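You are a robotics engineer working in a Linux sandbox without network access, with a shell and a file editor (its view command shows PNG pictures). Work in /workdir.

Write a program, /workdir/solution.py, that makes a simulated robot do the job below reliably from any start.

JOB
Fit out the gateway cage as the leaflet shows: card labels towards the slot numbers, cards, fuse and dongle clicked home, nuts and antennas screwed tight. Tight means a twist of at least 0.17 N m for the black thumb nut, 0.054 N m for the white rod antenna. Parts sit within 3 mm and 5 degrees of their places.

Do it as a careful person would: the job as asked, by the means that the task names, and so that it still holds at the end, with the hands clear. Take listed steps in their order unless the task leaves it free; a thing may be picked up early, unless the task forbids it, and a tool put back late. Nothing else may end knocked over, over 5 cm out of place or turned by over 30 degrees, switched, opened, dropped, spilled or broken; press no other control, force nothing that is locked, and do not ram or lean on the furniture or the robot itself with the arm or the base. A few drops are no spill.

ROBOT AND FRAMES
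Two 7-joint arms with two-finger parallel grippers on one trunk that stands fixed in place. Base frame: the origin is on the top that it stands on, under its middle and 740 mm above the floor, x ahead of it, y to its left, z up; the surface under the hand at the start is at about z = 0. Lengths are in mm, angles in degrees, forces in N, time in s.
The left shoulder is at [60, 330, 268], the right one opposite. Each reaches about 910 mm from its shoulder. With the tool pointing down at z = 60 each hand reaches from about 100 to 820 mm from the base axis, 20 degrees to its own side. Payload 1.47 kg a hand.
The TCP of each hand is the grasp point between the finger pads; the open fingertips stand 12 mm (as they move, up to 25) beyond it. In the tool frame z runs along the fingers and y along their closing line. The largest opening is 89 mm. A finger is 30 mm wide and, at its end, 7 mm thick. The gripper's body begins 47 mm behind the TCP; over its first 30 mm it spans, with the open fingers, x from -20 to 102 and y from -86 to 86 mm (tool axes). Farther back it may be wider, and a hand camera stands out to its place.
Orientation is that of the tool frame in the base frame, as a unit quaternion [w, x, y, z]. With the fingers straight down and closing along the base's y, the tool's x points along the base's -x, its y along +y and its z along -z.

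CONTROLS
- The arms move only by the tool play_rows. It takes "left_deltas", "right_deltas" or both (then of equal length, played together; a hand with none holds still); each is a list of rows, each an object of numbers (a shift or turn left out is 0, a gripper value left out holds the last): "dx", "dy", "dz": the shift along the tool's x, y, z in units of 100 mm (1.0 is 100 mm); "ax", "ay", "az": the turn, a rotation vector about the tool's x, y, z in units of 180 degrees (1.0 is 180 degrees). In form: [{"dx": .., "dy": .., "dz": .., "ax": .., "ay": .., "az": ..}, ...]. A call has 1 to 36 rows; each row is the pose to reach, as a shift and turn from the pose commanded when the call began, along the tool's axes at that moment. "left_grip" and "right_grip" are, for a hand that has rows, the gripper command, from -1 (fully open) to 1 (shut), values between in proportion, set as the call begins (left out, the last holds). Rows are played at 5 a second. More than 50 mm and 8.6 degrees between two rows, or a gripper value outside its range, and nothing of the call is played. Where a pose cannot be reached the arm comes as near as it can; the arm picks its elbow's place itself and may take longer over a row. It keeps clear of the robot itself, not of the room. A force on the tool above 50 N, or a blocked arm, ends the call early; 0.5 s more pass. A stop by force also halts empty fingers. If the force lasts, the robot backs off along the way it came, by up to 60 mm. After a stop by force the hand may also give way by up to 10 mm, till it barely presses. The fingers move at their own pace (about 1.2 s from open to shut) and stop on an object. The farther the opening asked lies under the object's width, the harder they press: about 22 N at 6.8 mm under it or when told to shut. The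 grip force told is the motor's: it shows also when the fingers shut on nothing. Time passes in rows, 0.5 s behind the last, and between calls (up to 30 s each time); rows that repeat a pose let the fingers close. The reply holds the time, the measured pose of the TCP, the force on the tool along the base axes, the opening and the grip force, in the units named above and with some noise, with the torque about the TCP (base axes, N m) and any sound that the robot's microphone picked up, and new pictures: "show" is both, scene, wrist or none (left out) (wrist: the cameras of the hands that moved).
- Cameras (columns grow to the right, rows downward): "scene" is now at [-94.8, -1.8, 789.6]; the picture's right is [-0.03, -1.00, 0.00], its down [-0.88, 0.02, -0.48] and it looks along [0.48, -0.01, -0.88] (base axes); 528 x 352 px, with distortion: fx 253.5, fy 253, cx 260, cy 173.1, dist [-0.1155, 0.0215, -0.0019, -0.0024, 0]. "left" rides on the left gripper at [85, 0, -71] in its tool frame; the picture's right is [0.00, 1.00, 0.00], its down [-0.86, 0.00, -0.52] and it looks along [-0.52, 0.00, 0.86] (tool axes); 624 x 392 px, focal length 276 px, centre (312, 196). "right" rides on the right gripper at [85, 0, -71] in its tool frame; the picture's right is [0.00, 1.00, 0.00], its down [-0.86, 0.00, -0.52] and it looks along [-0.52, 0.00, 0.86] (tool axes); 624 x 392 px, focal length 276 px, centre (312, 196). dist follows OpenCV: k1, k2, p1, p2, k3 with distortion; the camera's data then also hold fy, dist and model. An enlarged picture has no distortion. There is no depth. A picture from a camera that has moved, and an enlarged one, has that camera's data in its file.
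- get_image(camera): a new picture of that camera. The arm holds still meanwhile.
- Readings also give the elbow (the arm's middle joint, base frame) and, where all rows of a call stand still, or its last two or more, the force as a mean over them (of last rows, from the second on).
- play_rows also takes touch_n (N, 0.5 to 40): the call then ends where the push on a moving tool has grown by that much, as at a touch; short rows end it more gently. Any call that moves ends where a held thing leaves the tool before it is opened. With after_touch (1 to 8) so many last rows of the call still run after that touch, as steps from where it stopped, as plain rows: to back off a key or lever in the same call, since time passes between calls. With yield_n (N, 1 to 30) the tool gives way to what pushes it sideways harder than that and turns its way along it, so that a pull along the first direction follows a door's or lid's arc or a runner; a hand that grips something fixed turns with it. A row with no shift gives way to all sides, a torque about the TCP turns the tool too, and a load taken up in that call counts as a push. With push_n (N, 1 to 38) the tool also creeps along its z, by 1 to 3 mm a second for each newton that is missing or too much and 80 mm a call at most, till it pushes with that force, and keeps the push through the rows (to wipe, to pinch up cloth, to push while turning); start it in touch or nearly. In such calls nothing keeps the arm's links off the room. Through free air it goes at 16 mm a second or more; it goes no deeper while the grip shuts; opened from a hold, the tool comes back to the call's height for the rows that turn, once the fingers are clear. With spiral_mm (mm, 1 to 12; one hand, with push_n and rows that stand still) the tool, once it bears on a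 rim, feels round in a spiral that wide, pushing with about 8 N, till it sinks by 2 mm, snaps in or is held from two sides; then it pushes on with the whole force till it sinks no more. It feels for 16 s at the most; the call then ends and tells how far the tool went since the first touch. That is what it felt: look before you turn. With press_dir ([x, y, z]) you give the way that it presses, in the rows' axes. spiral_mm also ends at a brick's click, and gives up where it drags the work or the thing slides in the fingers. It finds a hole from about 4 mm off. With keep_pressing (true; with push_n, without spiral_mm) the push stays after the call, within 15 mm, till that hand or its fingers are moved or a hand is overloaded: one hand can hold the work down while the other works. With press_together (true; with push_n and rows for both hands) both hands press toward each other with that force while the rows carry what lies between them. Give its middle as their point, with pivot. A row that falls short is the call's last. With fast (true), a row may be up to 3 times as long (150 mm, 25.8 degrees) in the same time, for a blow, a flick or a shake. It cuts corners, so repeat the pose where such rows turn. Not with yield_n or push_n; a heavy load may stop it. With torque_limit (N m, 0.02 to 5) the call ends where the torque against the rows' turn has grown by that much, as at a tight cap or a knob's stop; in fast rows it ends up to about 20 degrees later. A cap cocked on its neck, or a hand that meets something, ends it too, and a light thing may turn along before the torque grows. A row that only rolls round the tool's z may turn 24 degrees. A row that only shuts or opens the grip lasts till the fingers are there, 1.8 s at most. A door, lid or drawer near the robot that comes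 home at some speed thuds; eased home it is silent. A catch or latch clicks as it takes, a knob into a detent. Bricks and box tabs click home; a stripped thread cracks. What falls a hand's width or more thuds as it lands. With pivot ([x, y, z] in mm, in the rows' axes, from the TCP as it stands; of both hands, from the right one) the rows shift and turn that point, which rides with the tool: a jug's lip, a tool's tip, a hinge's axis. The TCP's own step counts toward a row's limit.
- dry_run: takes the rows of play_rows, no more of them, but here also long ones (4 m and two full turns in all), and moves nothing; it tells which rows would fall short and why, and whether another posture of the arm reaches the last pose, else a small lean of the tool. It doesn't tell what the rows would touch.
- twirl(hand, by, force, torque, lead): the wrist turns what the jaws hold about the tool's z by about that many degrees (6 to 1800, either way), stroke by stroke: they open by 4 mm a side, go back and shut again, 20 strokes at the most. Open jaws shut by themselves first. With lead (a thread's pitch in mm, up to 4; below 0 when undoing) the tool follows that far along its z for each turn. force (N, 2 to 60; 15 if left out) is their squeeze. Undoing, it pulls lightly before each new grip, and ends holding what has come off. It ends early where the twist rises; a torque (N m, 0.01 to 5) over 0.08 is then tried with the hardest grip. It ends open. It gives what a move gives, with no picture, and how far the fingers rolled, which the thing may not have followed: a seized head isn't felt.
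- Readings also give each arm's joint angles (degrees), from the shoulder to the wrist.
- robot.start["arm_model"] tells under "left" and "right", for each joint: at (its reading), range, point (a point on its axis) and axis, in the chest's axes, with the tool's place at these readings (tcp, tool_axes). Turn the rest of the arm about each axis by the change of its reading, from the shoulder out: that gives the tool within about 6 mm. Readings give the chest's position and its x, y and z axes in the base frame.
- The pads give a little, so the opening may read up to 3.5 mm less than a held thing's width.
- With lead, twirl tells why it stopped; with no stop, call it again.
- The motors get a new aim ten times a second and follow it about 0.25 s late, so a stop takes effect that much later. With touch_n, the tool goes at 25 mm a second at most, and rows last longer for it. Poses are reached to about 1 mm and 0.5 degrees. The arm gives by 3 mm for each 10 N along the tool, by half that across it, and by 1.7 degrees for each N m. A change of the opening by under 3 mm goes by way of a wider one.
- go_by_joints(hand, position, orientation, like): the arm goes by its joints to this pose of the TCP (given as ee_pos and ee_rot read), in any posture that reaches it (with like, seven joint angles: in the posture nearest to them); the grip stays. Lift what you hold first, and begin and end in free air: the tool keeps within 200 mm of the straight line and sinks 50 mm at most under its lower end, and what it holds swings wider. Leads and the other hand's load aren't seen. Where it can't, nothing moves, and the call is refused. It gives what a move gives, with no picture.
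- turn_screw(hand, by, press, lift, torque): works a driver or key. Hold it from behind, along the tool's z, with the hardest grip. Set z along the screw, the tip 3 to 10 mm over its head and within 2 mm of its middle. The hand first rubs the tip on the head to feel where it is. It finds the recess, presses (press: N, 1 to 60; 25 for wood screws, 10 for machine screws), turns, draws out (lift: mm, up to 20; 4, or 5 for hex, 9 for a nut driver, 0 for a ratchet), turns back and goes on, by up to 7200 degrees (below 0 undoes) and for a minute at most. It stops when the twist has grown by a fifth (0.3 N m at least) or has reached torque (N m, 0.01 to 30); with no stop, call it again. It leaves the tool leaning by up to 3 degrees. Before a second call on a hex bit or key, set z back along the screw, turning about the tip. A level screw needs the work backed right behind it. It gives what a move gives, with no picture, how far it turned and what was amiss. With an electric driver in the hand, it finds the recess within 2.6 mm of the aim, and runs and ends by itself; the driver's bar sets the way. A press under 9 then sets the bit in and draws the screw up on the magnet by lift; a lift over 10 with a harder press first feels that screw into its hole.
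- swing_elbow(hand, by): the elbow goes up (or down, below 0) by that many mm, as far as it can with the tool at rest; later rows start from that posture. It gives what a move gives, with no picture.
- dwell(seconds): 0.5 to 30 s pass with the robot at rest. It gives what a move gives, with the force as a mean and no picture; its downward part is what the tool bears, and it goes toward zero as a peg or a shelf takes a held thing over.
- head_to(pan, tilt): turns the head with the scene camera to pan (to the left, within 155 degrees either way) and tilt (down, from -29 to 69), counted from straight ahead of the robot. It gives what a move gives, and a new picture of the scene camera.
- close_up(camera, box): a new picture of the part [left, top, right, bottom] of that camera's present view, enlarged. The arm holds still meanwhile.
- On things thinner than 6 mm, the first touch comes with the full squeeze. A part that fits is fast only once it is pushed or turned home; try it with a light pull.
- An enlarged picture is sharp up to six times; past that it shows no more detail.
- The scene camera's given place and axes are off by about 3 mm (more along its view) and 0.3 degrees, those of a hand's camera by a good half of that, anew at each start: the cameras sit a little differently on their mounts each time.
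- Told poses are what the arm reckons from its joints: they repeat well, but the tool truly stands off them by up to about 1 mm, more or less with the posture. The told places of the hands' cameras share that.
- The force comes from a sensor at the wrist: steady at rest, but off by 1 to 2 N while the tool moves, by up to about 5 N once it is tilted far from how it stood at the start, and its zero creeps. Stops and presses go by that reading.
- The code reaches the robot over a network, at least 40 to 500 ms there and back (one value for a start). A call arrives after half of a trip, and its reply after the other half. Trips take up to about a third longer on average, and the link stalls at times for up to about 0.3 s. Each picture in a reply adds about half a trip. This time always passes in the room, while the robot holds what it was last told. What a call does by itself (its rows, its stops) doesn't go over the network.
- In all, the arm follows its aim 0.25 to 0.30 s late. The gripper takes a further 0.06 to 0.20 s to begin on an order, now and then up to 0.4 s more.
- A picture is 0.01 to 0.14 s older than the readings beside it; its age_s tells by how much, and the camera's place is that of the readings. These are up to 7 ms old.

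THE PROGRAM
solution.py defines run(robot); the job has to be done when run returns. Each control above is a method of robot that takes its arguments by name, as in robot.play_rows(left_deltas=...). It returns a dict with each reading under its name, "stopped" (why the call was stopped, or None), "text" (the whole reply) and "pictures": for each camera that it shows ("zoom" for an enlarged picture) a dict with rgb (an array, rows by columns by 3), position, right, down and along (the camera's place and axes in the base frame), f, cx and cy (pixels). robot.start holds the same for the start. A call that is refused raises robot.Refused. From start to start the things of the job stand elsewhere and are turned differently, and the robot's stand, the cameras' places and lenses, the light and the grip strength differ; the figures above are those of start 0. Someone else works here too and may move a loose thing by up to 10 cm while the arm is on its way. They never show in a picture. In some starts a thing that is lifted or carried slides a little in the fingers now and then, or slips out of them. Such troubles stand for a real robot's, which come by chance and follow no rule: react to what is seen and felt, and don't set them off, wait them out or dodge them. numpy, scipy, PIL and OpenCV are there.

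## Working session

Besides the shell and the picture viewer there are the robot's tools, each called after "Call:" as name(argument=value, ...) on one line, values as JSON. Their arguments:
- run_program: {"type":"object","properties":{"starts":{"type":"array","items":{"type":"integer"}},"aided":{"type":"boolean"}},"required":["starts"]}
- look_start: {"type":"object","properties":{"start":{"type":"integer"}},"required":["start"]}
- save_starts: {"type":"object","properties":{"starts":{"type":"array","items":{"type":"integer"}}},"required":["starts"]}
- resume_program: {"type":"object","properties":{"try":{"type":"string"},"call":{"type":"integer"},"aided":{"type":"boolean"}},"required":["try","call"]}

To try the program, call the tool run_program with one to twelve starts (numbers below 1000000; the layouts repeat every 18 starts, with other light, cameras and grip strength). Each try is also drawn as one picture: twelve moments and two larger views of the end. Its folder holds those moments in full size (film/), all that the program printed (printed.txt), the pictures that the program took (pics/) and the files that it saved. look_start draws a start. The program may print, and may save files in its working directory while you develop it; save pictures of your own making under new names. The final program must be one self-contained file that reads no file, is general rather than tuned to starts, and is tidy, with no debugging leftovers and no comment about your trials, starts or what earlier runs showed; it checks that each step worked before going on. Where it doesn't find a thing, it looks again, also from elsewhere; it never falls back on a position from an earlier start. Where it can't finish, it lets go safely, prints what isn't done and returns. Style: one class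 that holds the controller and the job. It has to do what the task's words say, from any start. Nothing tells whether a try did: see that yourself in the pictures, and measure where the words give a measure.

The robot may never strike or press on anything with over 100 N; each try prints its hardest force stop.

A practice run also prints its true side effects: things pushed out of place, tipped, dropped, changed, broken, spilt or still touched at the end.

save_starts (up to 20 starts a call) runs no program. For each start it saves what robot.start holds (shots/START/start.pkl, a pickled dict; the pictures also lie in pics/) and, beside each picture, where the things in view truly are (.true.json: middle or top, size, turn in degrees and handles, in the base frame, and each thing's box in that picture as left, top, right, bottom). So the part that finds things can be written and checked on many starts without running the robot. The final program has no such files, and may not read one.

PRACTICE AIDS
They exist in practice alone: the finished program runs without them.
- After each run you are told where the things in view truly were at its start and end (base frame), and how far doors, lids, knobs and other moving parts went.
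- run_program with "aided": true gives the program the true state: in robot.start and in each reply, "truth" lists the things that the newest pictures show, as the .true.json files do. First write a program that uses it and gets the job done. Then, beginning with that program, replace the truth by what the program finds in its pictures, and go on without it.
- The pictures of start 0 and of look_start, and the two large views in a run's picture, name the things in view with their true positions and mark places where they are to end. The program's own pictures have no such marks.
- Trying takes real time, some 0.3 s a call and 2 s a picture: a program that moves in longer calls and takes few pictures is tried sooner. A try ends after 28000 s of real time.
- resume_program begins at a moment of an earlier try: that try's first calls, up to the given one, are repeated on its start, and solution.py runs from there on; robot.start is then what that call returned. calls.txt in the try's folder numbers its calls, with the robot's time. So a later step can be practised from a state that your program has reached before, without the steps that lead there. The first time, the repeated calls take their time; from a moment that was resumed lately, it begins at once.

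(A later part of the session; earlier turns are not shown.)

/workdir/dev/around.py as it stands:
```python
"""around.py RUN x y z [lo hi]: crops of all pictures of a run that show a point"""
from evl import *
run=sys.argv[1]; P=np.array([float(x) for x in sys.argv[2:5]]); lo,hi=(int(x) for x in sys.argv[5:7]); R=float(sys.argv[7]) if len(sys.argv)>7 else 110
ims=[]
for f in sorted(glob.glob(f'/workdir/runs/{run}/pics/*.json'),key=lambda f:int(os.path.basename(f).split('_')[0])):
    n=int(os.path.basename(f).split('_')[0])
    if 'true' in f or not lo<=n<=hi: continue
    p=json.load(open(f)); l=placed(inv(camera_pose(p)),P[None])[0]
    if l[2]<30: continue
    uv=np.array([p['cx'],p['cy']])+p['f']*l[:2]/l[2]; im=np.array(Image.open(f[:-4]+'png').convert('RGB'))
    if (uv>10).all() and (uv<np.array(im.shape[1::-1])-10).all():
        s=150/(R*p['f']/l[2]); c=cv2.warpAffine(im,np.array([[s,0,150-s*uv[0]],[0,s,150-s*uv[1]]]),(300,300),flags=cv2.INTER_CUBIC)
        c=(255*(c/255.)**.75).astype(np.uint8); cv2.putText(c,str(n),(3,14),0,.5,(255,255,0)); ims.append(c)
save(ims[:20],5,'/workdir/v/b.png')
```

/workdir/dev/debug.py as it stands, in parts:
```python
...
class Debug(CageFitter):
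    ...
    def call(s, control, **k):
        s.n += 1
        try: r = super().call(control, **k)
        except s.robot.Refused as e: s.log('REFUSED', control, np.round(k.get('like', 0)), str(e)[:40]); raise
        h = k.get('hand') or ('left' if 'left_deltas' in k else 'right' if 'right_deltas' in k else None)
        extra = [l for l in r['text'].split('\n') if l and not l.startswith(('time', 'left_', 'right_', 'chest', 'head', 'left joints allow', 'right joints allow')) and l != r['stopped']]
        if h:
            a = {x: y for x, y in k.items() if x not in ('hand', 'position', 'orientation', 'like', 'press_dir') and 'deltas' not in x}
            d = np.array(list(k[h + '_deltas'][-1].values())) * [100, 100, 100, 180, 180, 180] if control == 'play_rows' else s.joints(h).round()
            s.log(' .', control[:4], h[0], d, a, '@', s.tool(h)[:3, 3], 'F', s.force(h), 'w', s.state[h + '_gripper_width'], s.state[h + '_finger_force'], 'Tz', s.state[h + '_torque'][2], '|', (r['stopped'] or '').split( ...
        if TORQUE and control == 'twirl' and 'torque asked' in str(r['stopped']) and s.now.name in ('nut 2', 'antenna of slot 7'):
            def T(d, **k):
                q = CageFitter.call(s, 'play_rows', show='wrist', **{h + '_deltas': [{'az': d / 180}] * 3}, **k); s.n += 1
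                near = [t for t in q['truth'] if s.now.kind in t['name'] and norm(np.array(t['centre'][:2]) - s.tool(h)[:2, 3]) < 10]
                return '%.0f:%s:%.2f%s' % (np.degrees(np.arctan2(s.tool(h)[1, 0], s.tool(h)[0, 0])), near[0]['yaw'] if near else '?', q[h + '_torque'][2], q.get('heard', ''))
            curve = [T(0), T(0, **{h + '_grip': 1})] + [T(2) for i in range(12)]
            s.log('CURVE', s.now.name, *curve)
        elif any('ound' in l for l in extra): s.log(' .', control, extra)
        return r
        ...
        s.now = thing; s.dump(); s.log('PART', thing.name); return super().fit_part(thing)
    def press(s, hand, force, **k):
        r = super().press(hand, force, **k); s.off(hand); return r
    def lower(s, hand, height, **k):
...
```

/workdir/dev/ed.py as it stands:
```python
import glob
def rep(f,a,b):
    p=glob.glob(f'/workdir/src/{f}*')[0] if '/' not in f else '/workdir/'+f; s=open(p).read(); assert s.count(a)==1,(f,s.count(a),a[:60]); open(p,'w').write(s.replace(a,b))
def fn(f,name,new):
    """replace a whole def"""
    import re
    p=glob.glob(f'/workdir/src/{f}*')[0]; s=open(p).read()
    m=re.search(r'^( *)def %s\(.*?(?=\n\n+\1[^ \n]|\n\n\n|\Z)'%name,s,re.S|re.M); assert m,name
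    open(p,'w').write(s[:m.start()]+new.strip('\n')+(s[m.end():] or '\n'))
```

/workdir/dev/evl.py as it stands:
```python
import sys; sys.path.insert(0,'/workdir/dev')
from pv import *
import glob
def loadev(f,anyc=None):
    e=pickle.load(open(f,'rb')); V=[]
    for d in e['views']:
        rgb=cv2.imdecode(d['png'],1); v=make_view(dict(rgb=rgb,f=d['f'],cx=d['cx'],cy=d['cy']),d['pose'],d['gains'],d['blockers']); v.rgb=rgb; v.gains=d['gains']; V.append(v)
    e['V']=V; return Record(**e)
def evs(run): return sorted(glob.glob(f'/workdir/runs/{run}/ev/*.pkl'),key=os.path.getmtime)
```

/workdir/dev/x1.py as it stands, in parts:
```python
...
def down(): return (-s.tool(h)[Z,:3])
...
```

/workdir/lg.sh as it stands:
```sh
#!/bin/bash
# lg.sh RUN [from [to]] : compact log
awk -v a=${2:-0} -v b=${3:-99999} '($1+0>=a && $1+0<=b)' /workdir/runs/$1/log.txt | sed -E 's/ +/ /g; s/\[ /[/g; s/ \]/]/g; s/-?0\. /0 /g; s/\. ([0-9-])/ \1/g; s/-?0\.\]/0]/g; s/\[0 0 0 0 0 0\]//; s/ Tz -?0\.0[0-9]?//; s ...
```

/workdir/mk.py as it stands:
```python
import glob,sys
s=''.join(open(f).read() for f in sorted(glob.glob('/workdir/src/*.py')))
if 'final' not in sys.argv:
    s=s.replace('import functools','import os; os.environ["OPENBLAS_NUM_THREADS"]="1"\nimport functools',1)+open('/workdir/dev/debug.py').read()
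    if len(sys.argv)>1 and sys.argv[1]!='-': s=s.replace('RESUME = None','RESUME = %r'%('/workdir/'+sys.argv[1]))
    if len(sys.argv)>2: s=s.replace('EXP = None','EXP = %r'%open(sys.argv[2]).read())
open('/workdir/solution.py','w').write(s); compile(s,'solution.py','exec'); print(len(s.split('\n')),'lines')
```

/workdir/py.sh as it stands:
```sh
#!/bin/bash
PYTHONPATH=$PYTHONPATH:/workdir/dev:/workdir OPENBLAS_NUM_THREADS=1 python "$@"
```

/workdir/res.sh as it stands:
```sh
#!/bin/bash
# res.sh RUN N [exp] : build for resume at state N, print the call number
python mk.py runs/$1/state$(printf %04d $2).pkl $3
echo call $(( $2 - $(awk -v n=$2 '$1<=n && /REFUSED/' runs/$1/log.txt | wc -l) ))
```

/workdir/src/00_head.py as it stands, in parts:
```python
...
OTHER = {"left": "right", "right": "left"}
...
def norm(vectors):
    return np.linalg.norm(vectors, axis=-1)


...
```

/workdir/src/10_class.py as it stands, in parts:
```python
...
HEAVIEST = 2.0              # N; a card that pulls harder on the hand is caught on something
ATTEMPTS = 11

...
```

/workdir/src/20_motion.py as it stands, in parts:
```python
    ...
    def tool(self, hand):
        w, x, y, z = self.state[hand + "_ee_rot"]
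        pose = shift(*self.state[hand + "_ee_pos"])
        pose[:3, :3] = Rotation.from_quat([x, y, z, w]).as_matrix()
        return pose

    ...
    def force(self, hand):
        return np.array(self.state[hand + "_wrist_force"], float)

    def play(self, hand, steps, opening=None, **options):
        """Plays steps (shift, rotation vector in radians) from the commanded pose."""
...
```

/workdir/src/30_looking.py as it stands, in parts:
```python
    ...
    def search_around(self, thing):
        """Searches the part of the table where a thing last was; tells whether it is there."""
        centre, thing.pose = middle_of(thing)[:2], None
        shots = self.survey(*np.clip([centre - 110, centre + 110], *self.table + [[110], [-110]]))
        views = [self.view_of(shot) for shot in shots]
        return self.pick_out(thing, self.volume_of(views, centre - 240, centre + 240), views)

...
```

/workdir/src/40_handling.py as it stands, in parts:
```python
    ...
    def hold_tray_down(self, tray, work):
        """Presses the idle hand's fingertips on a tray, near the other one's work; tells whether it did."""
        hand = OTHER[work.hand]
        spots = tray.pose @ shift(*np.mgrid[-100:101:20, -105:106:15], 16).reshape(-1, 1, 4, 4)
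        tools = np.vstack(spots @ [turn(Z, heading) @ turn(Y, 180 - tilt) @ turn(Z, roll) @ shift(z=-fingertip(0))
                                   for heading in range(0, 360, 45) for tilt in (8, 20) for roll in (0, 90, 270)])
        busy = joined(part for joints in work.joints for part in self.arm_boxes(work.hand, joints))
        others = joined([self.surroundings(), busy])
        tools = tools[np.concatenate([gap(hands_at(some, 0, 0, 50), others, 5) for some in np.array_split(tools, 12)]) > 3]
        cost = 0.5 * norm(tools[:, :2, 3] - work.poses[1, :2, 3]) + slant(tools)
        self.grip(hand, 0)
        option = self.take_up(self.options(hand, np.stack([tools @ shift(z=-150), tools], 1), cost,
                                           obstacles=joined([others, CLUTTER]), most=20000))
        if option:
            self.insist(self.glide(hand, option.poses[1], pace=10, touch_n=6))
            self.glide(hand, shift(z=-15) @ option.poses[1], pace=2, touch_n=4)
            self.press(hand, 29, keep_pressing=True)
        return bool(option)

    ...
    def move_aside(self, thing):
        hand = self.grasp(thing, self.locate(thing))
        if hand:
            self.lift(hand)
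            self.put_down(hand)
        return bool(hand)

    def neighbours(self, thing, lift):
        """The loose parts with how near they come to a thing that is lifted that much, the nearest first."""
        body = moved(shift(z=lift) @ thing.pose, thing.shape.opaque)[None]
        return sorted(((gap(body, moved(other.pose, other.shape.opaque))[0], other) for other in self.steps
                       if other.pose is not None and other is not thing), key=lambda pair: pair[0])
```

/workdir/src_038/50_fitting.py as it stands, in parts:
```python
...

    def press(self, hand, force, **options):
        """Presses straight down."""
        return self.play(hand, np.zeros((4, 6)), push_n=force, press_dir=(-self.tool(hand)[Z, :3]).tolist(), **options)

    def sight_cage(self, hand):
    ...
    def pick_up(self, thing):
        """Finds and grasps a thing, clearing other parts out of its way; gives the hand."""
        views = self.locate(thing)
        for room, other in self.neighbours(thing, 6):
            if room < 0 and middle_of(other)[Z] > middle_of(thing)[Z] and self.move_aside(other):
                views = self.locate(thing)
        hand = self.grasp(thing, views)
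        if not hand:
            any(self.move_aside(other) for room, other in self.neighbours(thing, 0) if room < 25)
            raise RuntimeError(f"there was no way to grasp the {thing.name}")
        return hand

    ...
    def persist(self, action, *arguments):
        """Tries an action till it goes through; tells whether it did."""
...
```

View /workdir/v/b.png

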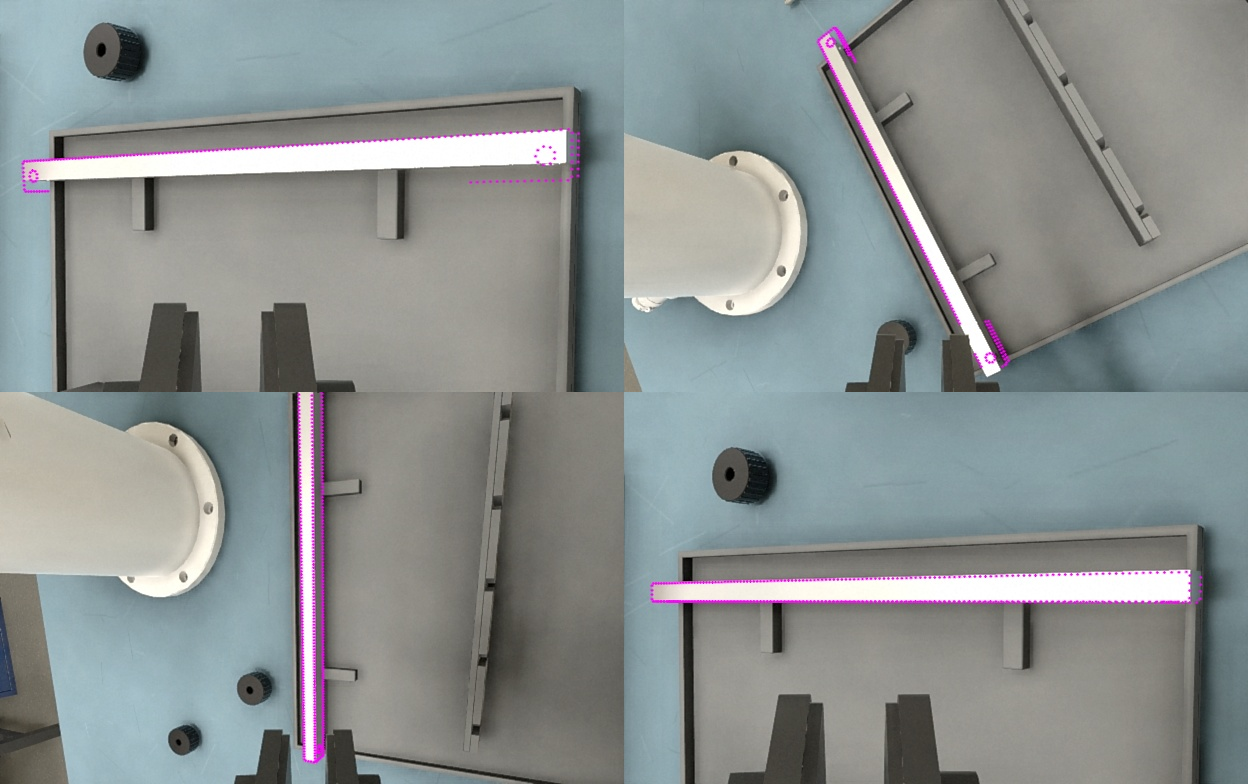

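```bash
cd /workdir; ./py.sh dev/around.py 038_start83 210 230 15 165 720 110; grep "PART\|PICK" runs/038_start83/log.txt | sed -E 's/ +/ /g' | cut -c1-150 | head -22
```

```text
163 256 PART fan
170 277 PICK fan 80 right cost 25 w 30.0 44.0 [ 8. -0. 6.] [ 0. -0. -1.] [ 13.5 -12. 0. 152.9 -0.4 38.8 6.3]
203 325 PART filter
210 334 PICK filter 80 right cost 40 w 30.0 44.0 [-8. -0. 6.] [ 0. -0. -1.] [ -6.3 -21.1 0. 160.8 -0.1 40.2 83.9]
242 379 PART green card of slot 2
251 393 PICK green card of slot 2 80 left cost 81 w 2.4 16.4 [ -6. -46. 1.2] [1. 0. 0.] [ 36.4 20.8 0. 126.3 -12.5 26.1 137.9]
316 492 PART red card of slot 1
325 504 PICK red card of slot 1 80 right cost 22 w 30.0 44.0 [ 0. -0. 6.] [ 0. -0. -1.] [ 62.2 40. 0. 80.8 -0. 59.1 -27.9]
368 569 PART black card of slot 4
374 579 PICK black card of slot 4 63 left cost 98 w 2.4 16.4 [ 7. -44.3 1.2] [-1. -0.3 -0. ] [ 67.1 20.8 15. 128.5 17.4 23.2 110.8]
436 677 PART yellow card of slot 3
445 694 PICK yellow card of slot 3 40 left cost 157 w 2.4 16.4 [-6.1 50. 2. ] [1. 0. 0.2] [ 1.7 29.1 0. 116.8 35.5 18.8 -153.1]
466 739 PART yellow card of slot 3
472 744 PICK yellow card of slot 3 80 left cost 76 w 2.4 16.4 [ -3. -46. 1.2] [1. 0. 0.] [ 44.3 26.1 0. 118. -12.4 30.1 -35.3]
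526 826 PART orange card of slot 7
536 841 PICK orange card of slot 7 80 right cost 17 w 30.0 44.0 [ 0. -0. 6.] [ 0. -0. -1.] [ 63.5 47.2 0. 68.8 0.5 63. -26.8]
574 900 PART blue card of slot 6
608 941 PICK blue card of slot 6 80 right cost 79 w 30.0 44.0 [-7.1 -0. 7.7] [ 0.5 -0. -0.9] [ 55.7 43.2 0. 90.1 56.6 55.5 -140.7]
648 1004 PART green card of slot 5
654 1010 PICK green card of slot 5 80 left cost 75 w 2.4 16.4 [ 3. -46. 1.2] [-1. -0. -0.] [ 54.8 34.4 0. 100.5 -4.6 52.9 -112.3]
716 1104 PART lock bar
725 1118 PICK lock bar 0
```

View /workdir/v/b.png

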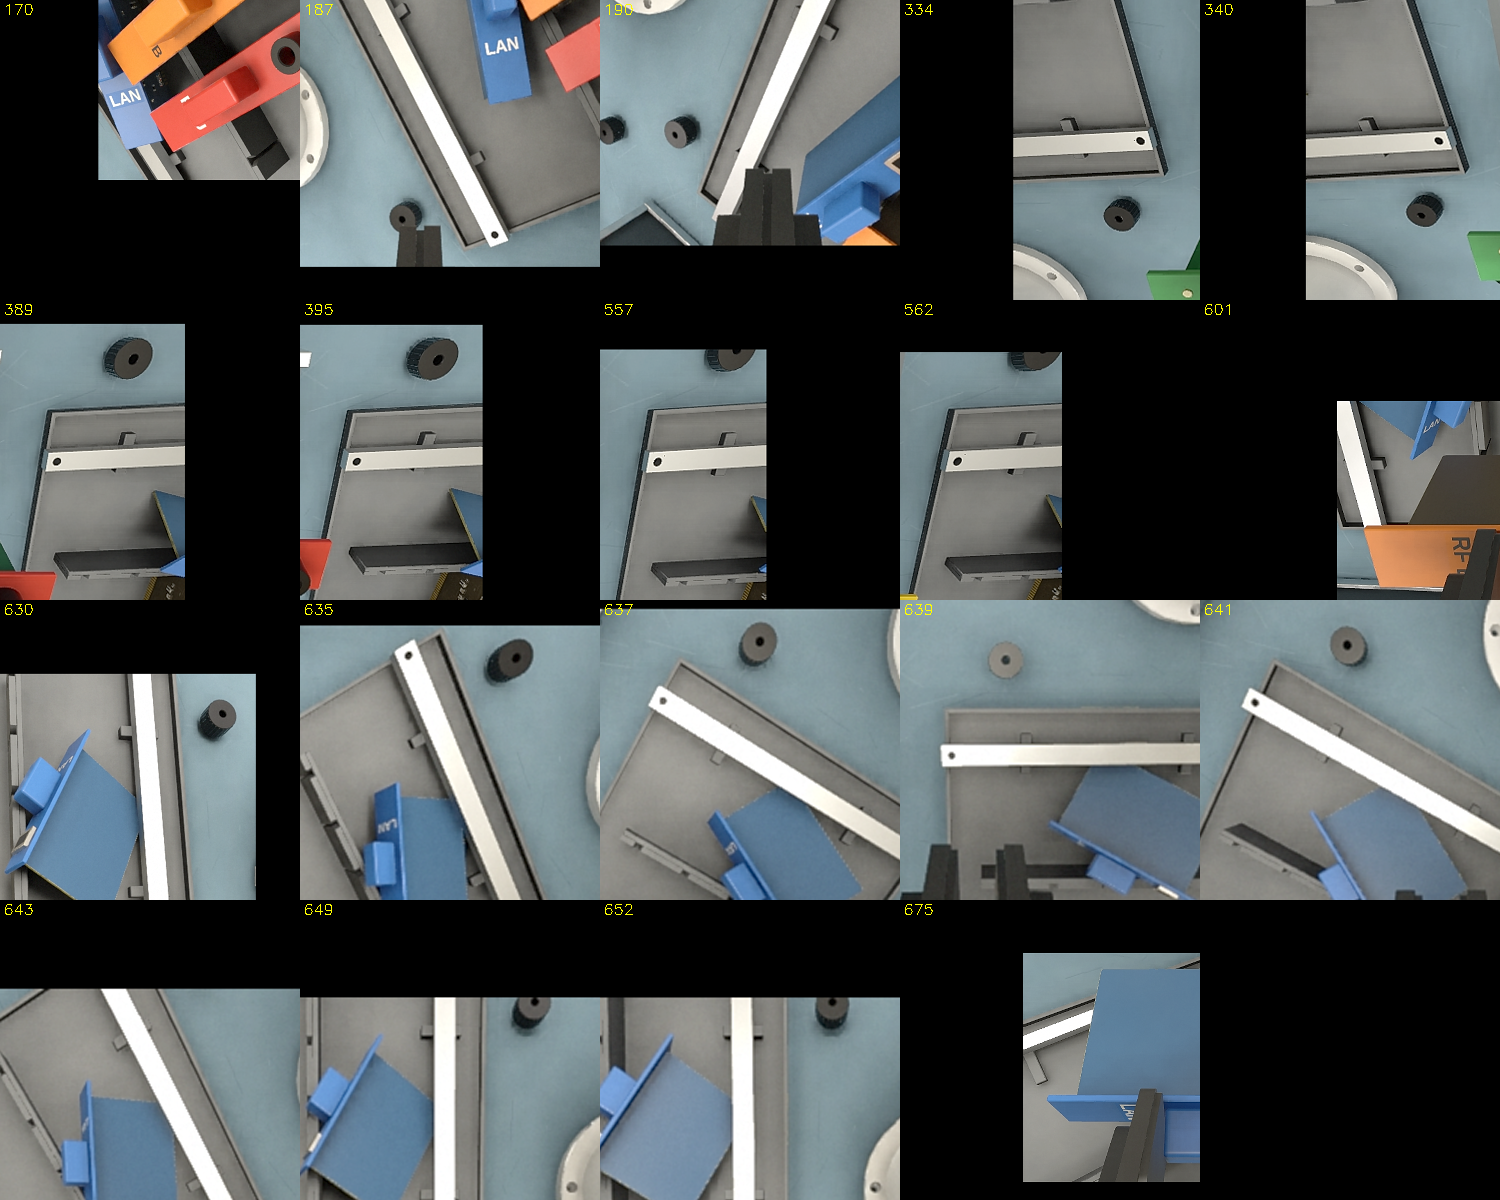

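```bash
cd /workdir; W=150 ./lg.sh 038_start83 574 648 | grep -v go_b | sed 's/| .stops.*//'
```

```text
574 900 JUDGE orange card of slot 7 1 merit 0.68 score 0.77 n 314 at [339.6 22.9 54.9] up 1.00 fc 20 moved [0 0.2 1 -0.2 -0.2 -0.1]
574 900 SAY the orange card of slot 7 is fitted
574 900 DUMP cpu 113
574 900 PART blue card of slot 6
583 913 JUDGE blue card of slot 6 2 merit 0.18 score 0.24 n 573 at [285.4 286.7 32.5] up 0.87 fc 8 moved [11.2 -4.8 -8.8 4.5 3.7 -5.9]
608 941 JUDGE blue card of slot 6 2 merit 0.75 score 0.77 n 626 at [268.2 292.2 31.1] up 0.30 fc 20 moved [0 0.1 0.2 -0.2 0 -0.2]
608 941 PICK blue card of slot 6 80 right cost 79 w 30.0 44.0 [-7.1 0 7.7] [0.5 0 -0.9] [55.7 43.2 0 90.1 56.6 55.5 -140.7]
610 948 r  {g0.01} @ [262.6 -424.1 665.1] F [-0.3 0.1 -0.1] w 44.0 0.0 
613 957 r [-45.1 -17.9 51.4 0 -0.1 -0.1] {touch_n: 8} @ [320.9 248.5 89.3] F [0 0.3 0.9] w 44.0 0.1 
615 958 JUDGE blue card of slot 6 3 merit 0.74 score 0.76 n 978 at [268.4 292.2 30.9] up 0.30 fc 20 moved [0.2 0 0.1 0.1 0 0.1]
615 958 JUDGE blue card of slot 6 1 merit 0.92 score 0.95 n 352 at [268.6 292.1 30.6] up 0.29 fc 20 moved [0.5 -0.1 0.2 0.1 0.3 0]
616 960 r [-1.2 -0.5 7.4 -0.2 0.2 0] {touch_n: 8} @ [318.2 251.3 83.5] F [-0.2 1.1 0.6] w 44.0 0.0 
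617 962 r [-0.1 -0.2 27.4 -0.2 0.2 0] {touch_n: 5} @ [304.3 263.8 63.3] F [0 0.8 1.1] w 44.0 0.1 
618 963 r [0.4 0.3 -0.1 0.2 -0.3 0.2]  @ [303.8 264.1 64.2] F [-0.6 0.9 0.9] w 44.0 0.1 
619 965 r  {g1.0} @ [303.7 264.6 63.5] F [-1 0.8 1.1] w 30.0 28.0 
620 967 r [6.5 2.6 -7.2 0 0 0] {touch_n: 6} @ [303.9 264 73.4] F [0.1 0.8 -0.1] w 30.0 28.4 
621 969 r [19.4 7.7 -21.6 0 0 0] {touch_n: 20} @ [304 264.1 104.3] F [0 0.1 0.4] w 30.0 28.2 
622 971 r [51.9 20.6 -57.7 0 0 0]  @ [303.7 264.7 184.5] F [-0.2 0.7 -0.4] w 30.0 27.7 
624 972 HOLD blue card of slot 6 score 0.92 n 292 fc 20 [0.3 -0.3 0.1 -0.2 0 0.1]
628 977 HOLD blue card of slot 6 score 0.93 n 294 fc 20 [0.8 0.1 -0.1 -0.2 -0.2 -0.2]
630 979 JUDGE cage 1 merit 0.40 score 0.57 n 702 at [246.4 28.3 51.7] up 1.00 fc 0 moved [-0.3 0.2 0.1 0 0 0]
631 982 r [21.4 0.4 36.6 0.1 0.3 0.1] {touch_n: 6} @ [296.6 26.3 178.7] F [-1 0.1 -0.6] w 30.0 28.0 
633 983 HOLD blue card of slot 6 score 0.92 n 293 fc 20 [-0.3 0 0 0.1 0.3 0]
635 984 JUDGE cage 1 merit 0.36 score 0.64 n 518 at [247 28.3 51.7] up 1.00 fc 0 moved [0.5 0 0.2 0 0 0]
636 986 r [-0.5 -0.4 0.7 -0.1 0 0] {touch_n: 6} @ [297.5 25.4 178.9] F [-0.9 0.1 -0.3] w 30.0 28.0 
637 988 r [6.7 0.1 11.5 0 0 0] {touch_n: 4} @ [297.3 25.5 164.8] F [-1.2 0.1 -0.3] w 30.0 28.3 
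637 988 OFF [-0.3 -0.3 58.3 -0.2 0.2 -0.1]
638 992 r [29.2 0.4 50.5 0 0 0] {touch_n: 7} @ [297.3 25.5 122.5] F [-0.6 0.5 -4.4] w 30.0 28.2 | row 13 (right hand): TOUCH [stops so far: 1, the har
638 992 OFF [-0.2 -0.2 16 0 0.1 0.1]
639 993 r  {push_n: 6} @ [297.5 26.1 121.9] F [-1.4 -2.3 5.1] w 30.0 28.3 
639 993 OFF [0 0.2 15.5 -0.3 -0.1 -0.1]
640 995 r  {push_n: 12} @ [297.4 26.2 121.8] F [-2.7 -5.1 11.1] w 30.0 27.9 
640 995 OFF [-0.1 0.3 15.4 -0.3 -0.2 -0.1]
641 996 r  {push_n: 17} @ [297.5 26.3 114.2] F [-3.4 -5.5 8.9] w 30.0 27.7 
641 996 OFF [0 0.4 7.8 -0.4 -0.2 -0.2]
642 998 r  {push_n: 22} @ [297.3 25.8 106.9] F [-6.5 -12.1 21.] w 30.0 27.7 | [heard: snap, stops so far: 1, the hardest at 65 N]
642 998 OFF [0 0 0.6 0 -0.5 -0.2]
643 999 r  {push_n: 1} @ [297.4 25.5 107.] F [-1.7 -1.5 -0.6] w 30.0 27.5 
643 999 OFF [0 -0.2 0.7 0.1 -0.3 -0.1]
644 1001 r  {g0.14} @ [297.6 25.4 107.] F [-0.9 -0.3 0.2] w 38.1 0.0 
645 1002 r [0 0 -25 0 0 0]  @ [284.7 26.3 127.7] F [-0.6 -0.4 0.3] w 38.1 0.0 
646 1003 r [-12.7 -0.2 -22.2 0 0 0]  @ [284.7 26 153.8] F [-0.8 -0.3 0.2] w 38.1 0.1 
648 1004 JUDGE blue card of slot 6 1 merit 0.53 score 0.74 n 278 at [315.5 24.2 54.4] up 1.00 fc 20 moved [-0.3 -0.2 0.4 -0.1 0.2 -0.2]
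648 1004 SAY the blue card of slot 6 is fitted
648 1004 DUMP cpu 123
648 1004 PART green card of slot 5
```

```bash
cd /workdir; cat > dev/e1.py <<'E'
from ed import *
rep('50','''            any(self.move_aside(other) for room, other in self.neighbours(thing, 0) if room < 25)
''','''            if not any(self.move_aside(other) for room, other in self.neighbours(thing, 0) if room < 25):
                self.search_around(thing)
''')
rep('50','''    def press(self, hand, force, **options):
        """Presses straight down."""
        return self.play(hand, np.zeros((4, 6)), push_n=force, press_dir=(-self.tool(hand)[Z, :3]).tolist(), **options)
''','''    def press(self, hand, force, aside=(0, 0), **options):
        """Presses straight down, shifting aside along the table meanwhile."""
        axes = self.tool(hand)[:3, :3]
        return self.play(hand, [[*aside @ axes[:2], 0, 0, 0]] * 4, push_n=force, press_dir=(-axes[Z]).tolist(), **options)
''')
rep('40','''            self.press(hand, 29, keep_pressing=True)
''','''            self.press(hand, 29)
            self.press(hand, 29, GIVE * self.force(hand)[:2], keep_pressing=True)
''')
rep('10','''ATTEMPTS = 11''','''GIVE = 0.15                 # mm that an arm gives for each N from the side
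ATTEMPTS = 11''')
rep('dev/debug.py','''extra or '')
''','''extra or '', s.force(OTHER[h]) if norm(s.force(OTHER[h])) > 8 else '')
''')
E
./py.sh dev/e1.py; ls runs/038_start126/state03*; ./res.sh 038_start126 $(ls runs/038_start126/state03* | tail -1 | sed 's/.*state0//; s/.pkl//')
```

```text
runs/038_start126/state0335.pkl
runs/038_start126/state0381.pkl
2108 lines
call 381
```

```bash
cd /workdir; cat > dev/x10.py <<'E'
s.persist(s.fit_part,[t for t in s.steps if not t.fitted][0])
E
./res.sh 038_start126 381 dev/x10.py
```

```text
2108 lines
call 381
```

Call:
resume_program(try="038_start126", call=381)

```text
start 126: the program ran to its end; ended at 612 s after 26 calls; force stops 0; side effects: cc tray l is still touched; picture: runs/040_start126/film.png
truly, at the start (base frame, mm): gateway cage middle [336.0, -60.0, 51.0], turned -90.0 degrees; white dust filter middle [408.0, -421.0, 48.0], turned -90.0 degrees; fan cassette middle [397.0, -336.0, 48.0], turned -36.0 degrees; lock bar middle [264.0, 224.0, 16.0], turned -90.0 degrees; red supply card middle [408.0, 185.0, 48.0], turned -90.0 degrees; green input card middle [206.0, -186.0, 12.0], turned 167.0 degrees; yellow radio card middle [489.0, 351.0, 49.0], turned 133.0 degrees; black logic card middle [429.0, -201.0, 38.0], turned -89.0 degrees; green input card middle [359.0, 130.0, 48.0], turned -73.0 degrees; blue network card middle [485.0, 60.0, 12.0], turned -25.0 degrees; orange radio card middle [408.0, 224.0, 48.0], turned -90.0 degrees; black thumb nut middle [189.0, -48.0, 9.0], turned -115.0 degrees; black thumb nut middle [163.0, 206.0, 9.0], turned 164.0 degrees; brown fuse carrier middle [486.0, -75.0, 17.0], turned -39.0 degrees; purple licence dongle middle [286.0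, -370.0, 26.0], turned -90.0 degrees; white rod antenna middle [286.0, -265.0, 36.0], turned -90.0 degrees
truly, at the end (base frame, mm): gateway cage middle [336.0, -60.0, 51.0], turned -90.0 degrees; white dust filter middle [336.0, 37.0, 54.0], turned 90.0 degrees; fan cassette middle [336.0, 17.0, 54.0], turned -90.0 degrees; lock bar middle [264.0, 224.0, 15.0], turned -90.0 degrees; red supply card middle [336.0, -9.0, 54.0], turned -90.0 degrees; green input card middle [206.0, -187.0, 12.0], turned 165.0 degrees; yellow radio card middle [489.0, 351.0, 49.0], turned 133.0 degrees; black logic card middle [336.0, -81.0, 54.0], turned -90.0 degrees; green input card middle [336.0, -33.0, 54.0], turned -90.0 degrees; blue network card middle [484.0, 60.0, 12.0], turned -26.0 degrees; orange radio card middle [408.0, 224.0, 48.0], turned -90.0 degrees; black thumb nut middle [189.0, -48.0, 9.0], turned -115.0 degrees; black thumb nut middle [163.0, 206.0, 9.0], turned 164.0 degrees; brown fuse carrier middle [486.0, -75.0, 17.0], turned -39.0 degrees; white rod antenna middle [286.0, -265.0, 36.0], turned -90.0 degrees; card tray middle [356.0, 225.0, 17.0], turned -90.0 degrees
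~~~~~~~~~~~~~~~^^^^^^^^^^^^^^
  File "solution.py", line 1690, in hold_tray_down
    self.press(hand, 29, GIVE * self.force(hand)[:2], keep_pressing=True)
    ~~~~~~~~~~^^^^^^^^^^^^^^^^^^^^^^^^^^^^^^^^^^^^^^^^^^^^^^^^^^^^^^^^^^^
TypeError: Debug.press() takes 3 positional arguments but 4 were given
```

```bash
cd /workdir; sed -i 's/def press(s, hand, force, \*\*k)/def press(s, hand, force, *a, **k)/; s/super().press(hand, force, \*\*k)/super().press(hand, force, *a, **k)/' dev/debug.py; ./res.sh 038_start126 381 dev/x10.py
```

```text
2108 lines
call 381
```

Call:
resume_program(try="038_start126", call=381)

```text
start 126: the program ran to its end; ended at 926 s after 232 calls; force stops 0; side effects: none; picture: runs/041_start126/film.png
truly, at the start (base frame, mm): gateway cage middle [336.0, -60.0, 51.0], turned -90.0 degrees; white dust filter middle [408.0, -421.0, 48.0], turned -90.0 degrees; fan cassette middle [397.0, -336.0, 48.0], turned -36.0 degrees; lock bar middle [264.0, 224.0, 16.0], turned -90.0 degrees; red supply card middle [408.0, 185.0, 48.0], turned -90.0 degrees; green input card middle [206.0, -186.0, 12.0], turned 167.0 degrees; yellow radio card middle [489.0, 351.0, 49.0], turned 133.0 degrees; black logic card middle [429.0, -201.0, 38.0], turned -89.0 degrees; green input card middle [359.0, 130.0, 48.0], turned -73.0 degrees; blue network card middle [485.0, 60.0, 12.0], turned -25.0 degrees; orange radio card middle [408.0, 224.0, 48.0], turned -90.0 degrees; black thumb nut middle [189.0, -48.0, 9.0], turned -115.0 degrees; black thumb nut middle [163.0, 206.0, 9.0], turned 164.0 degrees; brown fuse carrier middle [486.0, -75.0, 17.0], turned -39.0 degrees; purple licence dongle middle [286.0, -370.0, 26.0],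 turned -90.0 degrees; white rod antenna middle [286.0, -265.0, 36.0], turned -90.0 degrees
truly, at the end (base frame, mm): gateway cage middle [336.0, -60.0, 51.0], turned -90.0 degrees; white dust filter middle [336.0, 37.0, 54.0], turned 90.0 degrees; fan cassette middle [336.0, 17.0, 54.0], turned -90.0 degrees; lock bar middle [267.0, 221.0, 16.0], turned -89.0 degrees; red supply card middle [336.0, -9.0, 54.0], turned -90.0 degrees; green input card middle [206.0, -187.0, 12.0], turned 165.0 degrees; yellow radio card middle [336.0, -57.0, 54.0], turned -90.0 degrees; black logic card middle [336.0, -81.0, 54.0], turned -90.0 degrees; green input card middle [336.0, -33.0, 54.0], turned -90.0 degrees; blue network card middle [484.0, 59.0, 12.0], turned -25.0 degrees; orange radio card middle [411.0, 223.0, 48.0], turned -89.0 degrees; black thumb nut middle [189.0, -48.0, 9.0], turned -115.0 degrees; black thumb nut middle [163.0, 206.0, 9.0], turned 164.0 degrees; brown fuse carrier middle [486.0, -75.0, 17.0], turned -39.0 degrees; purple licence dongle middle [286.0, -370.0, 26.0], turned -90.0 degrees; white rod antenna middle [286.0, -265.0, 36.0], turned -90.0 degrees
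```

```bash
cd /workdir; W=170 ./lg.sh 041_start126 8 50 | grep -v "go_b\|JUDGE"
```

```text
(no output)
```

```bash
cd /workdir; W=170 ./lg.sh 041_start126 400 440 | grep -v "go_b\|JUDGE"; grep SAY runs/041_start126/log.txt
```

```text
400 590 l [0 0 -35 0 0 0]  @ [489.2 352.1 137.9] F [0 0.6 -0.2] w 38.1 0.1
402 595 r  {g1.0} @ [262.5 -424.4 665.5] F [0.3 -0.1 0.5] w 0.0 22.3
405 608 r [0.3 0.2 150.1 -0.2 0.1 0] {touch_n: 6} @ [415.8 295.9 38.2] F [-0.2 0 0.3] w 0.0 21.5
406 610 r [4.6 -0.6 14.2 0.1 -0.2 -0.1] {touch_n: 4} @ [416.4 296.4 31.7] F [-0.1 -0.2 1.2] w 0.0 21.8 | row 6 (right hand): TOUCH 
407 611 r  {push_n: 29} @ [417.2 297.4 31.4] F [-8.9 -14.7 26.9] w 0.0 22.0
408 613 r [2.1 1.3 -0.7 0 0 0] {push_n: 29, keep_pressing: True} @ [417.1 297.2 31.4] F [-7.9 -12.1 28.3] w 0.0 22.1
409 615 l [0.3 -0.5 33.2 -0.2 0.1 0.1] {touch_n: 8} @ [488.7 352 130.1] F [-0.2 0.6 -0.2] w 38.1 0.1 | [-8.1 -12 27.8]
410 617 l [0.1 0.1 26.9 -0.3 0.1 0.1] {touch_n: 5} @ [488.3 352.1 102.4] F [0.1 0.6 -0.1] w 38.1 0.0 | [-8.3 -12.4 28.3]
411 618 l [0 0.5 -0.8 0.2 0.1 0.1]  @ [489 351.7 104.6] F [0 0.4 -0.1] w 38.1 0.1 | [-8.3 -12.2 28.5]
412 620 l  {g1.0} @ [488.8 352.1 104.5] F [-0.5 1.8 1.6] w 12.1 27.4 | [-8.3 -11.9 28.2]
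413 621 l [0 -3.4 0.1 -2 0 0] {push_n: 6} @ [486.9 352.7 104.6] F [3.3 -1.1 -4.9] w 12.1 27.9 | [-8.2 -11.9 28.1]
414 623 l [0 -3.5 0 -2 0 0] {push_n: 6} @ [485.3 353.6 104.8] F [6.4 -3.2 -6.] w 12.3 28.2 | [-8 -12 28.]
415 624 l [0 -3.5 0 -2 0 0] {push_n: 6} @ [482.6 357.8 104.9] F [6 -1 -5.5] w 12.8 27.7 | [-6.6 -5.4 27.6]
416 626 l [0 -3.5 0 -2 0 0] {push_n: 6} @ [481 359 105.2] F [7.6 -4.3 -6.3] w 12.8 27.6 Tz 0.12 | [-7.1 -5.7 28.3]
417 627 l [0 -3.5 0 -2 0 0] {push_n: 6} @ [480 359.8 105.2] F [8.5 -7.2 -4.9] w 13.2 27.7 | [-6.8 -5.4 28.1]
418 629 l [0 -3.5 -0.1 -2 0 0] {push_n: 6} @ [478 361.4 105.3] F [10.5 -7.5 -5.3] w 13.6 27.7 Tz 0.14 | [-6.1 -3.7 27.4]
419 630 l [0 -3.5 -0.2 -2 0 0] {push_n: 6} @ [474.7 365.9 105.6] F [8.7 -5.3 -6.4] w 14.1 28.1 Tz 0.42 | [-7.9 -0.3 27.9]
420 632 l [0 -3.6 -0.1 -2 0 0] {push_n: 6} @ [473.2 367.2 105.4] F [10.9 -7.6 -5.2] w 14.3 27.9 Tz 0.25 | [-7.7 -0.3 28.]
421 633 l [0 -3.6 -0.2 -2 0 0] {push_n: 6} @ [471.7 369 105.6] F [11.6 -9.8 -5.3] w 14.3 28.3 Tz 0.42 | [-7.5 0.1 27.4]
422 635 l [0 -3.6 -0.2 -2 0 0] {push_n: 6} @ [468.7 371.1 106.1] F [11.8 -10.5 -4.7] w 14.3 27.9 Tz 0.27 | [-7.4 0.5 28.3]
423 636 l [0 -3.6 -0.2 -2 0 0] {push_n: 6} @ [465.1 373.7 106.7] F [7.1 -9.3 -2.2] w 14.1 28.1 Tz 0.21 | [-7.2 1 27.9]
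424 638 l [0 -3.7 -0.2 -2 0 0] {push_n: 6} @ [460.1 378.6 107.1] F [2.6 -4 -4.1] w 13.6 28.2 Tz 0.1 | [-7 0.6 28.]
425 639 l [0 -3.8 -0.1 -2 0 0] {push_n: 6} @ [456.9 384.8 112.8] F [-2.1 2.3 -1.3] w 13.2 28.4 Tz -0.18 | [-6.9 0.8 28.3]
426 643 r [0 0 -150 0 0 0]  @ [415.3 242.3 145.8] F [0.2 0 0.3] w 0.0 21.4
427 645 l [-0.6 45.3 -91.3 0 0 0]  @ [457.4 384.7 215.2] F [-0.1 0.6 -0.5] w 12.3 27.9
434 661 l [-0.8 76.5 85.2 0 0 0] {touch_n: 5} @ [228.3 325.7 85.] F [0 0.2 -0.5] w 12.1 27.7
435 663 l [1 17.3 19 -0.1 0.3 -0.4] {touch_n: 3} @ [228.7 325.9 76.7] F [0.3 0.3 0.4] w 12.1 27.7 | row 7 (left hand): TOUCH 
436 664 l  {g0.54} @ [228.6 325.8 76.7] F [0.2 0.3 -0.2] w 20.5 0.4
437 665 l [0 0 -35 0 0 0]  @ [252.6 325.6 102.8] F [0.1 0.3 0] w 20.5 0.1
438 667 l [0.2 -34.6 -38.9 0 0 0]  @ [252.1 325.8 155.] F [0.3 0.2 0] w 20.5 0.1
444 674 SAY the yellow card of slot 3 was caught and has to be grasped anew
514 770 SAY there is no way to the seat of the yellow card of slot 3
```

```bash
cd /workdir; cat > dev/e1.py <<'E'
from ed import *
rep('50','''    def press(self, hand, force, aside=(0, 0), **options):
        """Presses straight down, shifting aside along the table meanwhile."""
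        axes = self.tool(hand)[:3, :3]
        return self.play(hand, [[*aside @ axes[:2], 0, 0, 0]] * 4, push_n=force, press_dir=(-axes[Z]).tolist(), **options)
''','''    def press(self, hand, force, **options):
        """Presses straight down."""
        return self.play(hand, np.zeros((4, 6)), push_n=force, press_dir=(-self.tool(hand)[Z, :3]).tolist(), **options)
''')
rep('40','''            self.press(hand, 29)
            self.press(hand, 29, GIVE * self.force(hand)[:2], keep_pressing=True)
''','''            self.press(hand, 29, keep_pressing=True)
''')
rep('10','''GIVE = 0.15                 # mm that an arm gives for each N from the side
''','')
E
./py.sh dev/e1.py; python mk.py; W=170 ./lg.sh 041_start126 496 524; ls runs/041_start126/*.pkl; ls runs/041_start126/ev | grep 051; grep -c "no way to the seat" runs/03[2458]*/log.txt | grep -v ":0"
```

```text
2105 lines
496 748 . go_b l [-13 37 1 88 44 110 34.]  @ [517.7 242.4 193.6] F [-0.2 0.6 -0.2] w 40.5 0.0
498 749 HOLD yellow card of slot 3 score 0.94 n 173 fc 20 [-0.7 -0.1 0.8 0.8 0.5 0.3]
499 750 l [2.3 -0.1 15.2 0 -1.2 -0.6] {touch_n: 8} @ [509.7 231.1 186.4] F [0 0.6 0.1] w 40.5 0.0
501 751 JUDGE yellow card of slot 3 2 merit 0.81 score 0.85 n 327 at [463.8 161 157.4] up 0.35 fc 20 moved [1.7 -0.5 0.3 -0.1 0.5 -0.4]
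501 751 JUDGE yellow card of slot 3 1 merit 0.79 score 0.85 n 169 at [464.3 162.2 157.6] up 0.33 fc 20 moved [-0.6 -0.3 1.2 0 -0.8 0.1]
502 752 l [-0.6 -0.3 6.3 0.1 -0.3 0.5] {touch_n: 8} @ [507 225.7 184.6] F [0 0.6 0] w 40.5 0.0
503 755 l [-0.1 -1 26.9 0.4 -0.2 0] {touch_n: 5} @ [491.7 205.1 176.1] F [0 0.6 0.2] w 40.5 0.1
504 756 l [0.6 0.6 -0.1 -0.2 0.4 -0.2]  @ [493.5 205.4 175.1] F [-0.1 0.6 0.1] w 40.5 0.0
505 757 l  {g1.0} @ [492.4 204.8 175.2] F [-1.4 1.5 0.3] w 29.9 27.7
506 759 r  {g0.76} @ [429.8 200.2 190.3] F [0.2 0.4 0.6] w 9.9 0.1
507 761 r [0 0 -60 0 0 0]  @ [430.4 174.3 244.7] F [0.2 0.4 0.6] w 9.9 0.0
508 762 . go_b r [34 2 -7 92 15 67 -96.]  @ [539 -29.5 415.6] F [0.2 0.2 0.3] w 9.9 0.0
509 763 . go_b r [19 -6 -4 88 12 77 -88.]  @ [539.3 -151.1 491.7] F [-0.3 -0.5 0.4] w 9.9 0.1
510 765 . go_b r [4 -13 1 84 8 87 -79.]  @ [500.8 -257.5 554.9] F [0.1 -0.2 0.5] w 9.9 0.0
511 768 . go_b r [-23 -32 -1 72 -1 115 -59.]  @ [263.1 -424.1 664.1] F [0.1 0 0.3] w 9.9 0.0
513 768 HOLD yellow card of slot 3 score 0.93 n 296 fc 20 [-1.7 0.2 0.2 0 2.1 0.1]
514 770 l [-32.5 2.1 -11.6 0 0 0]  @ [492.3 205.1 210] F [-0.1 0.7 -0.6] w 29.9 28.1
514 770 SAY there is no way to the seat of the yellow card of slot 3
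515 776 . go_b l [53 -30 -14 153 20 89 -143.]  @ [127.9 150.3 197.9] F [0 0.7 -0.3] w 29.9 27.8
516 781 l [-76.6 -0.3 85.2 0 0 0] {touch_n: 5} @ [127.5 150.1 83.8] F [-0.1 0.4 -0.4] w 29.9 28.0
517 784 l [-17.3 0.1 18.7 0 0.1 0.1] {touch_n: 3} @ [127.6 150.1 73.3] F [0 0.5 0.5] w 29.9 27.8 | row 9 (left hand): TOUCH 
518 785 l  {g0.14} @ [127.6 150.1 73.3] F [-0.1 0.6 0.2] w 38.1 0.1
519 786 l [0 0 -35 0 0 0]  @ [151.6 150.5 99.4] F [0 0.5 0] w 38.1 0.0
520 788 l [35.8 0.1 -39.8 0 0 0]  @ [151.3 150.4 152.9] F [0 0.5 0.1] w 38.1 0.0
520 788 DUMP cpu 18
520 788 PART yellow card of slot 3
521 790 . go_b l [50 -2 -1 136 17 88 -132.]  @ [161.8 102.8 153.9] F [0 0.6 0.1] w 38.1 0.0
524 795 . go_b l [34 -12 1 135 18 88 22.]  @ [234.1 115.9 203.9] F [-0.1 0.5 0.2] w 38.1 0.0
runs/041_start126/state0381.pkl
runs/041_start126/state0444.pkl
runs/041_start126/state0520.pkl
runs/041_start126/state0613.pkl
0513_H1.pkl
runs/032_start47/log.txt:1
runs/038_start101/log.txt:2
runs/038_start103/log.txt:1
```

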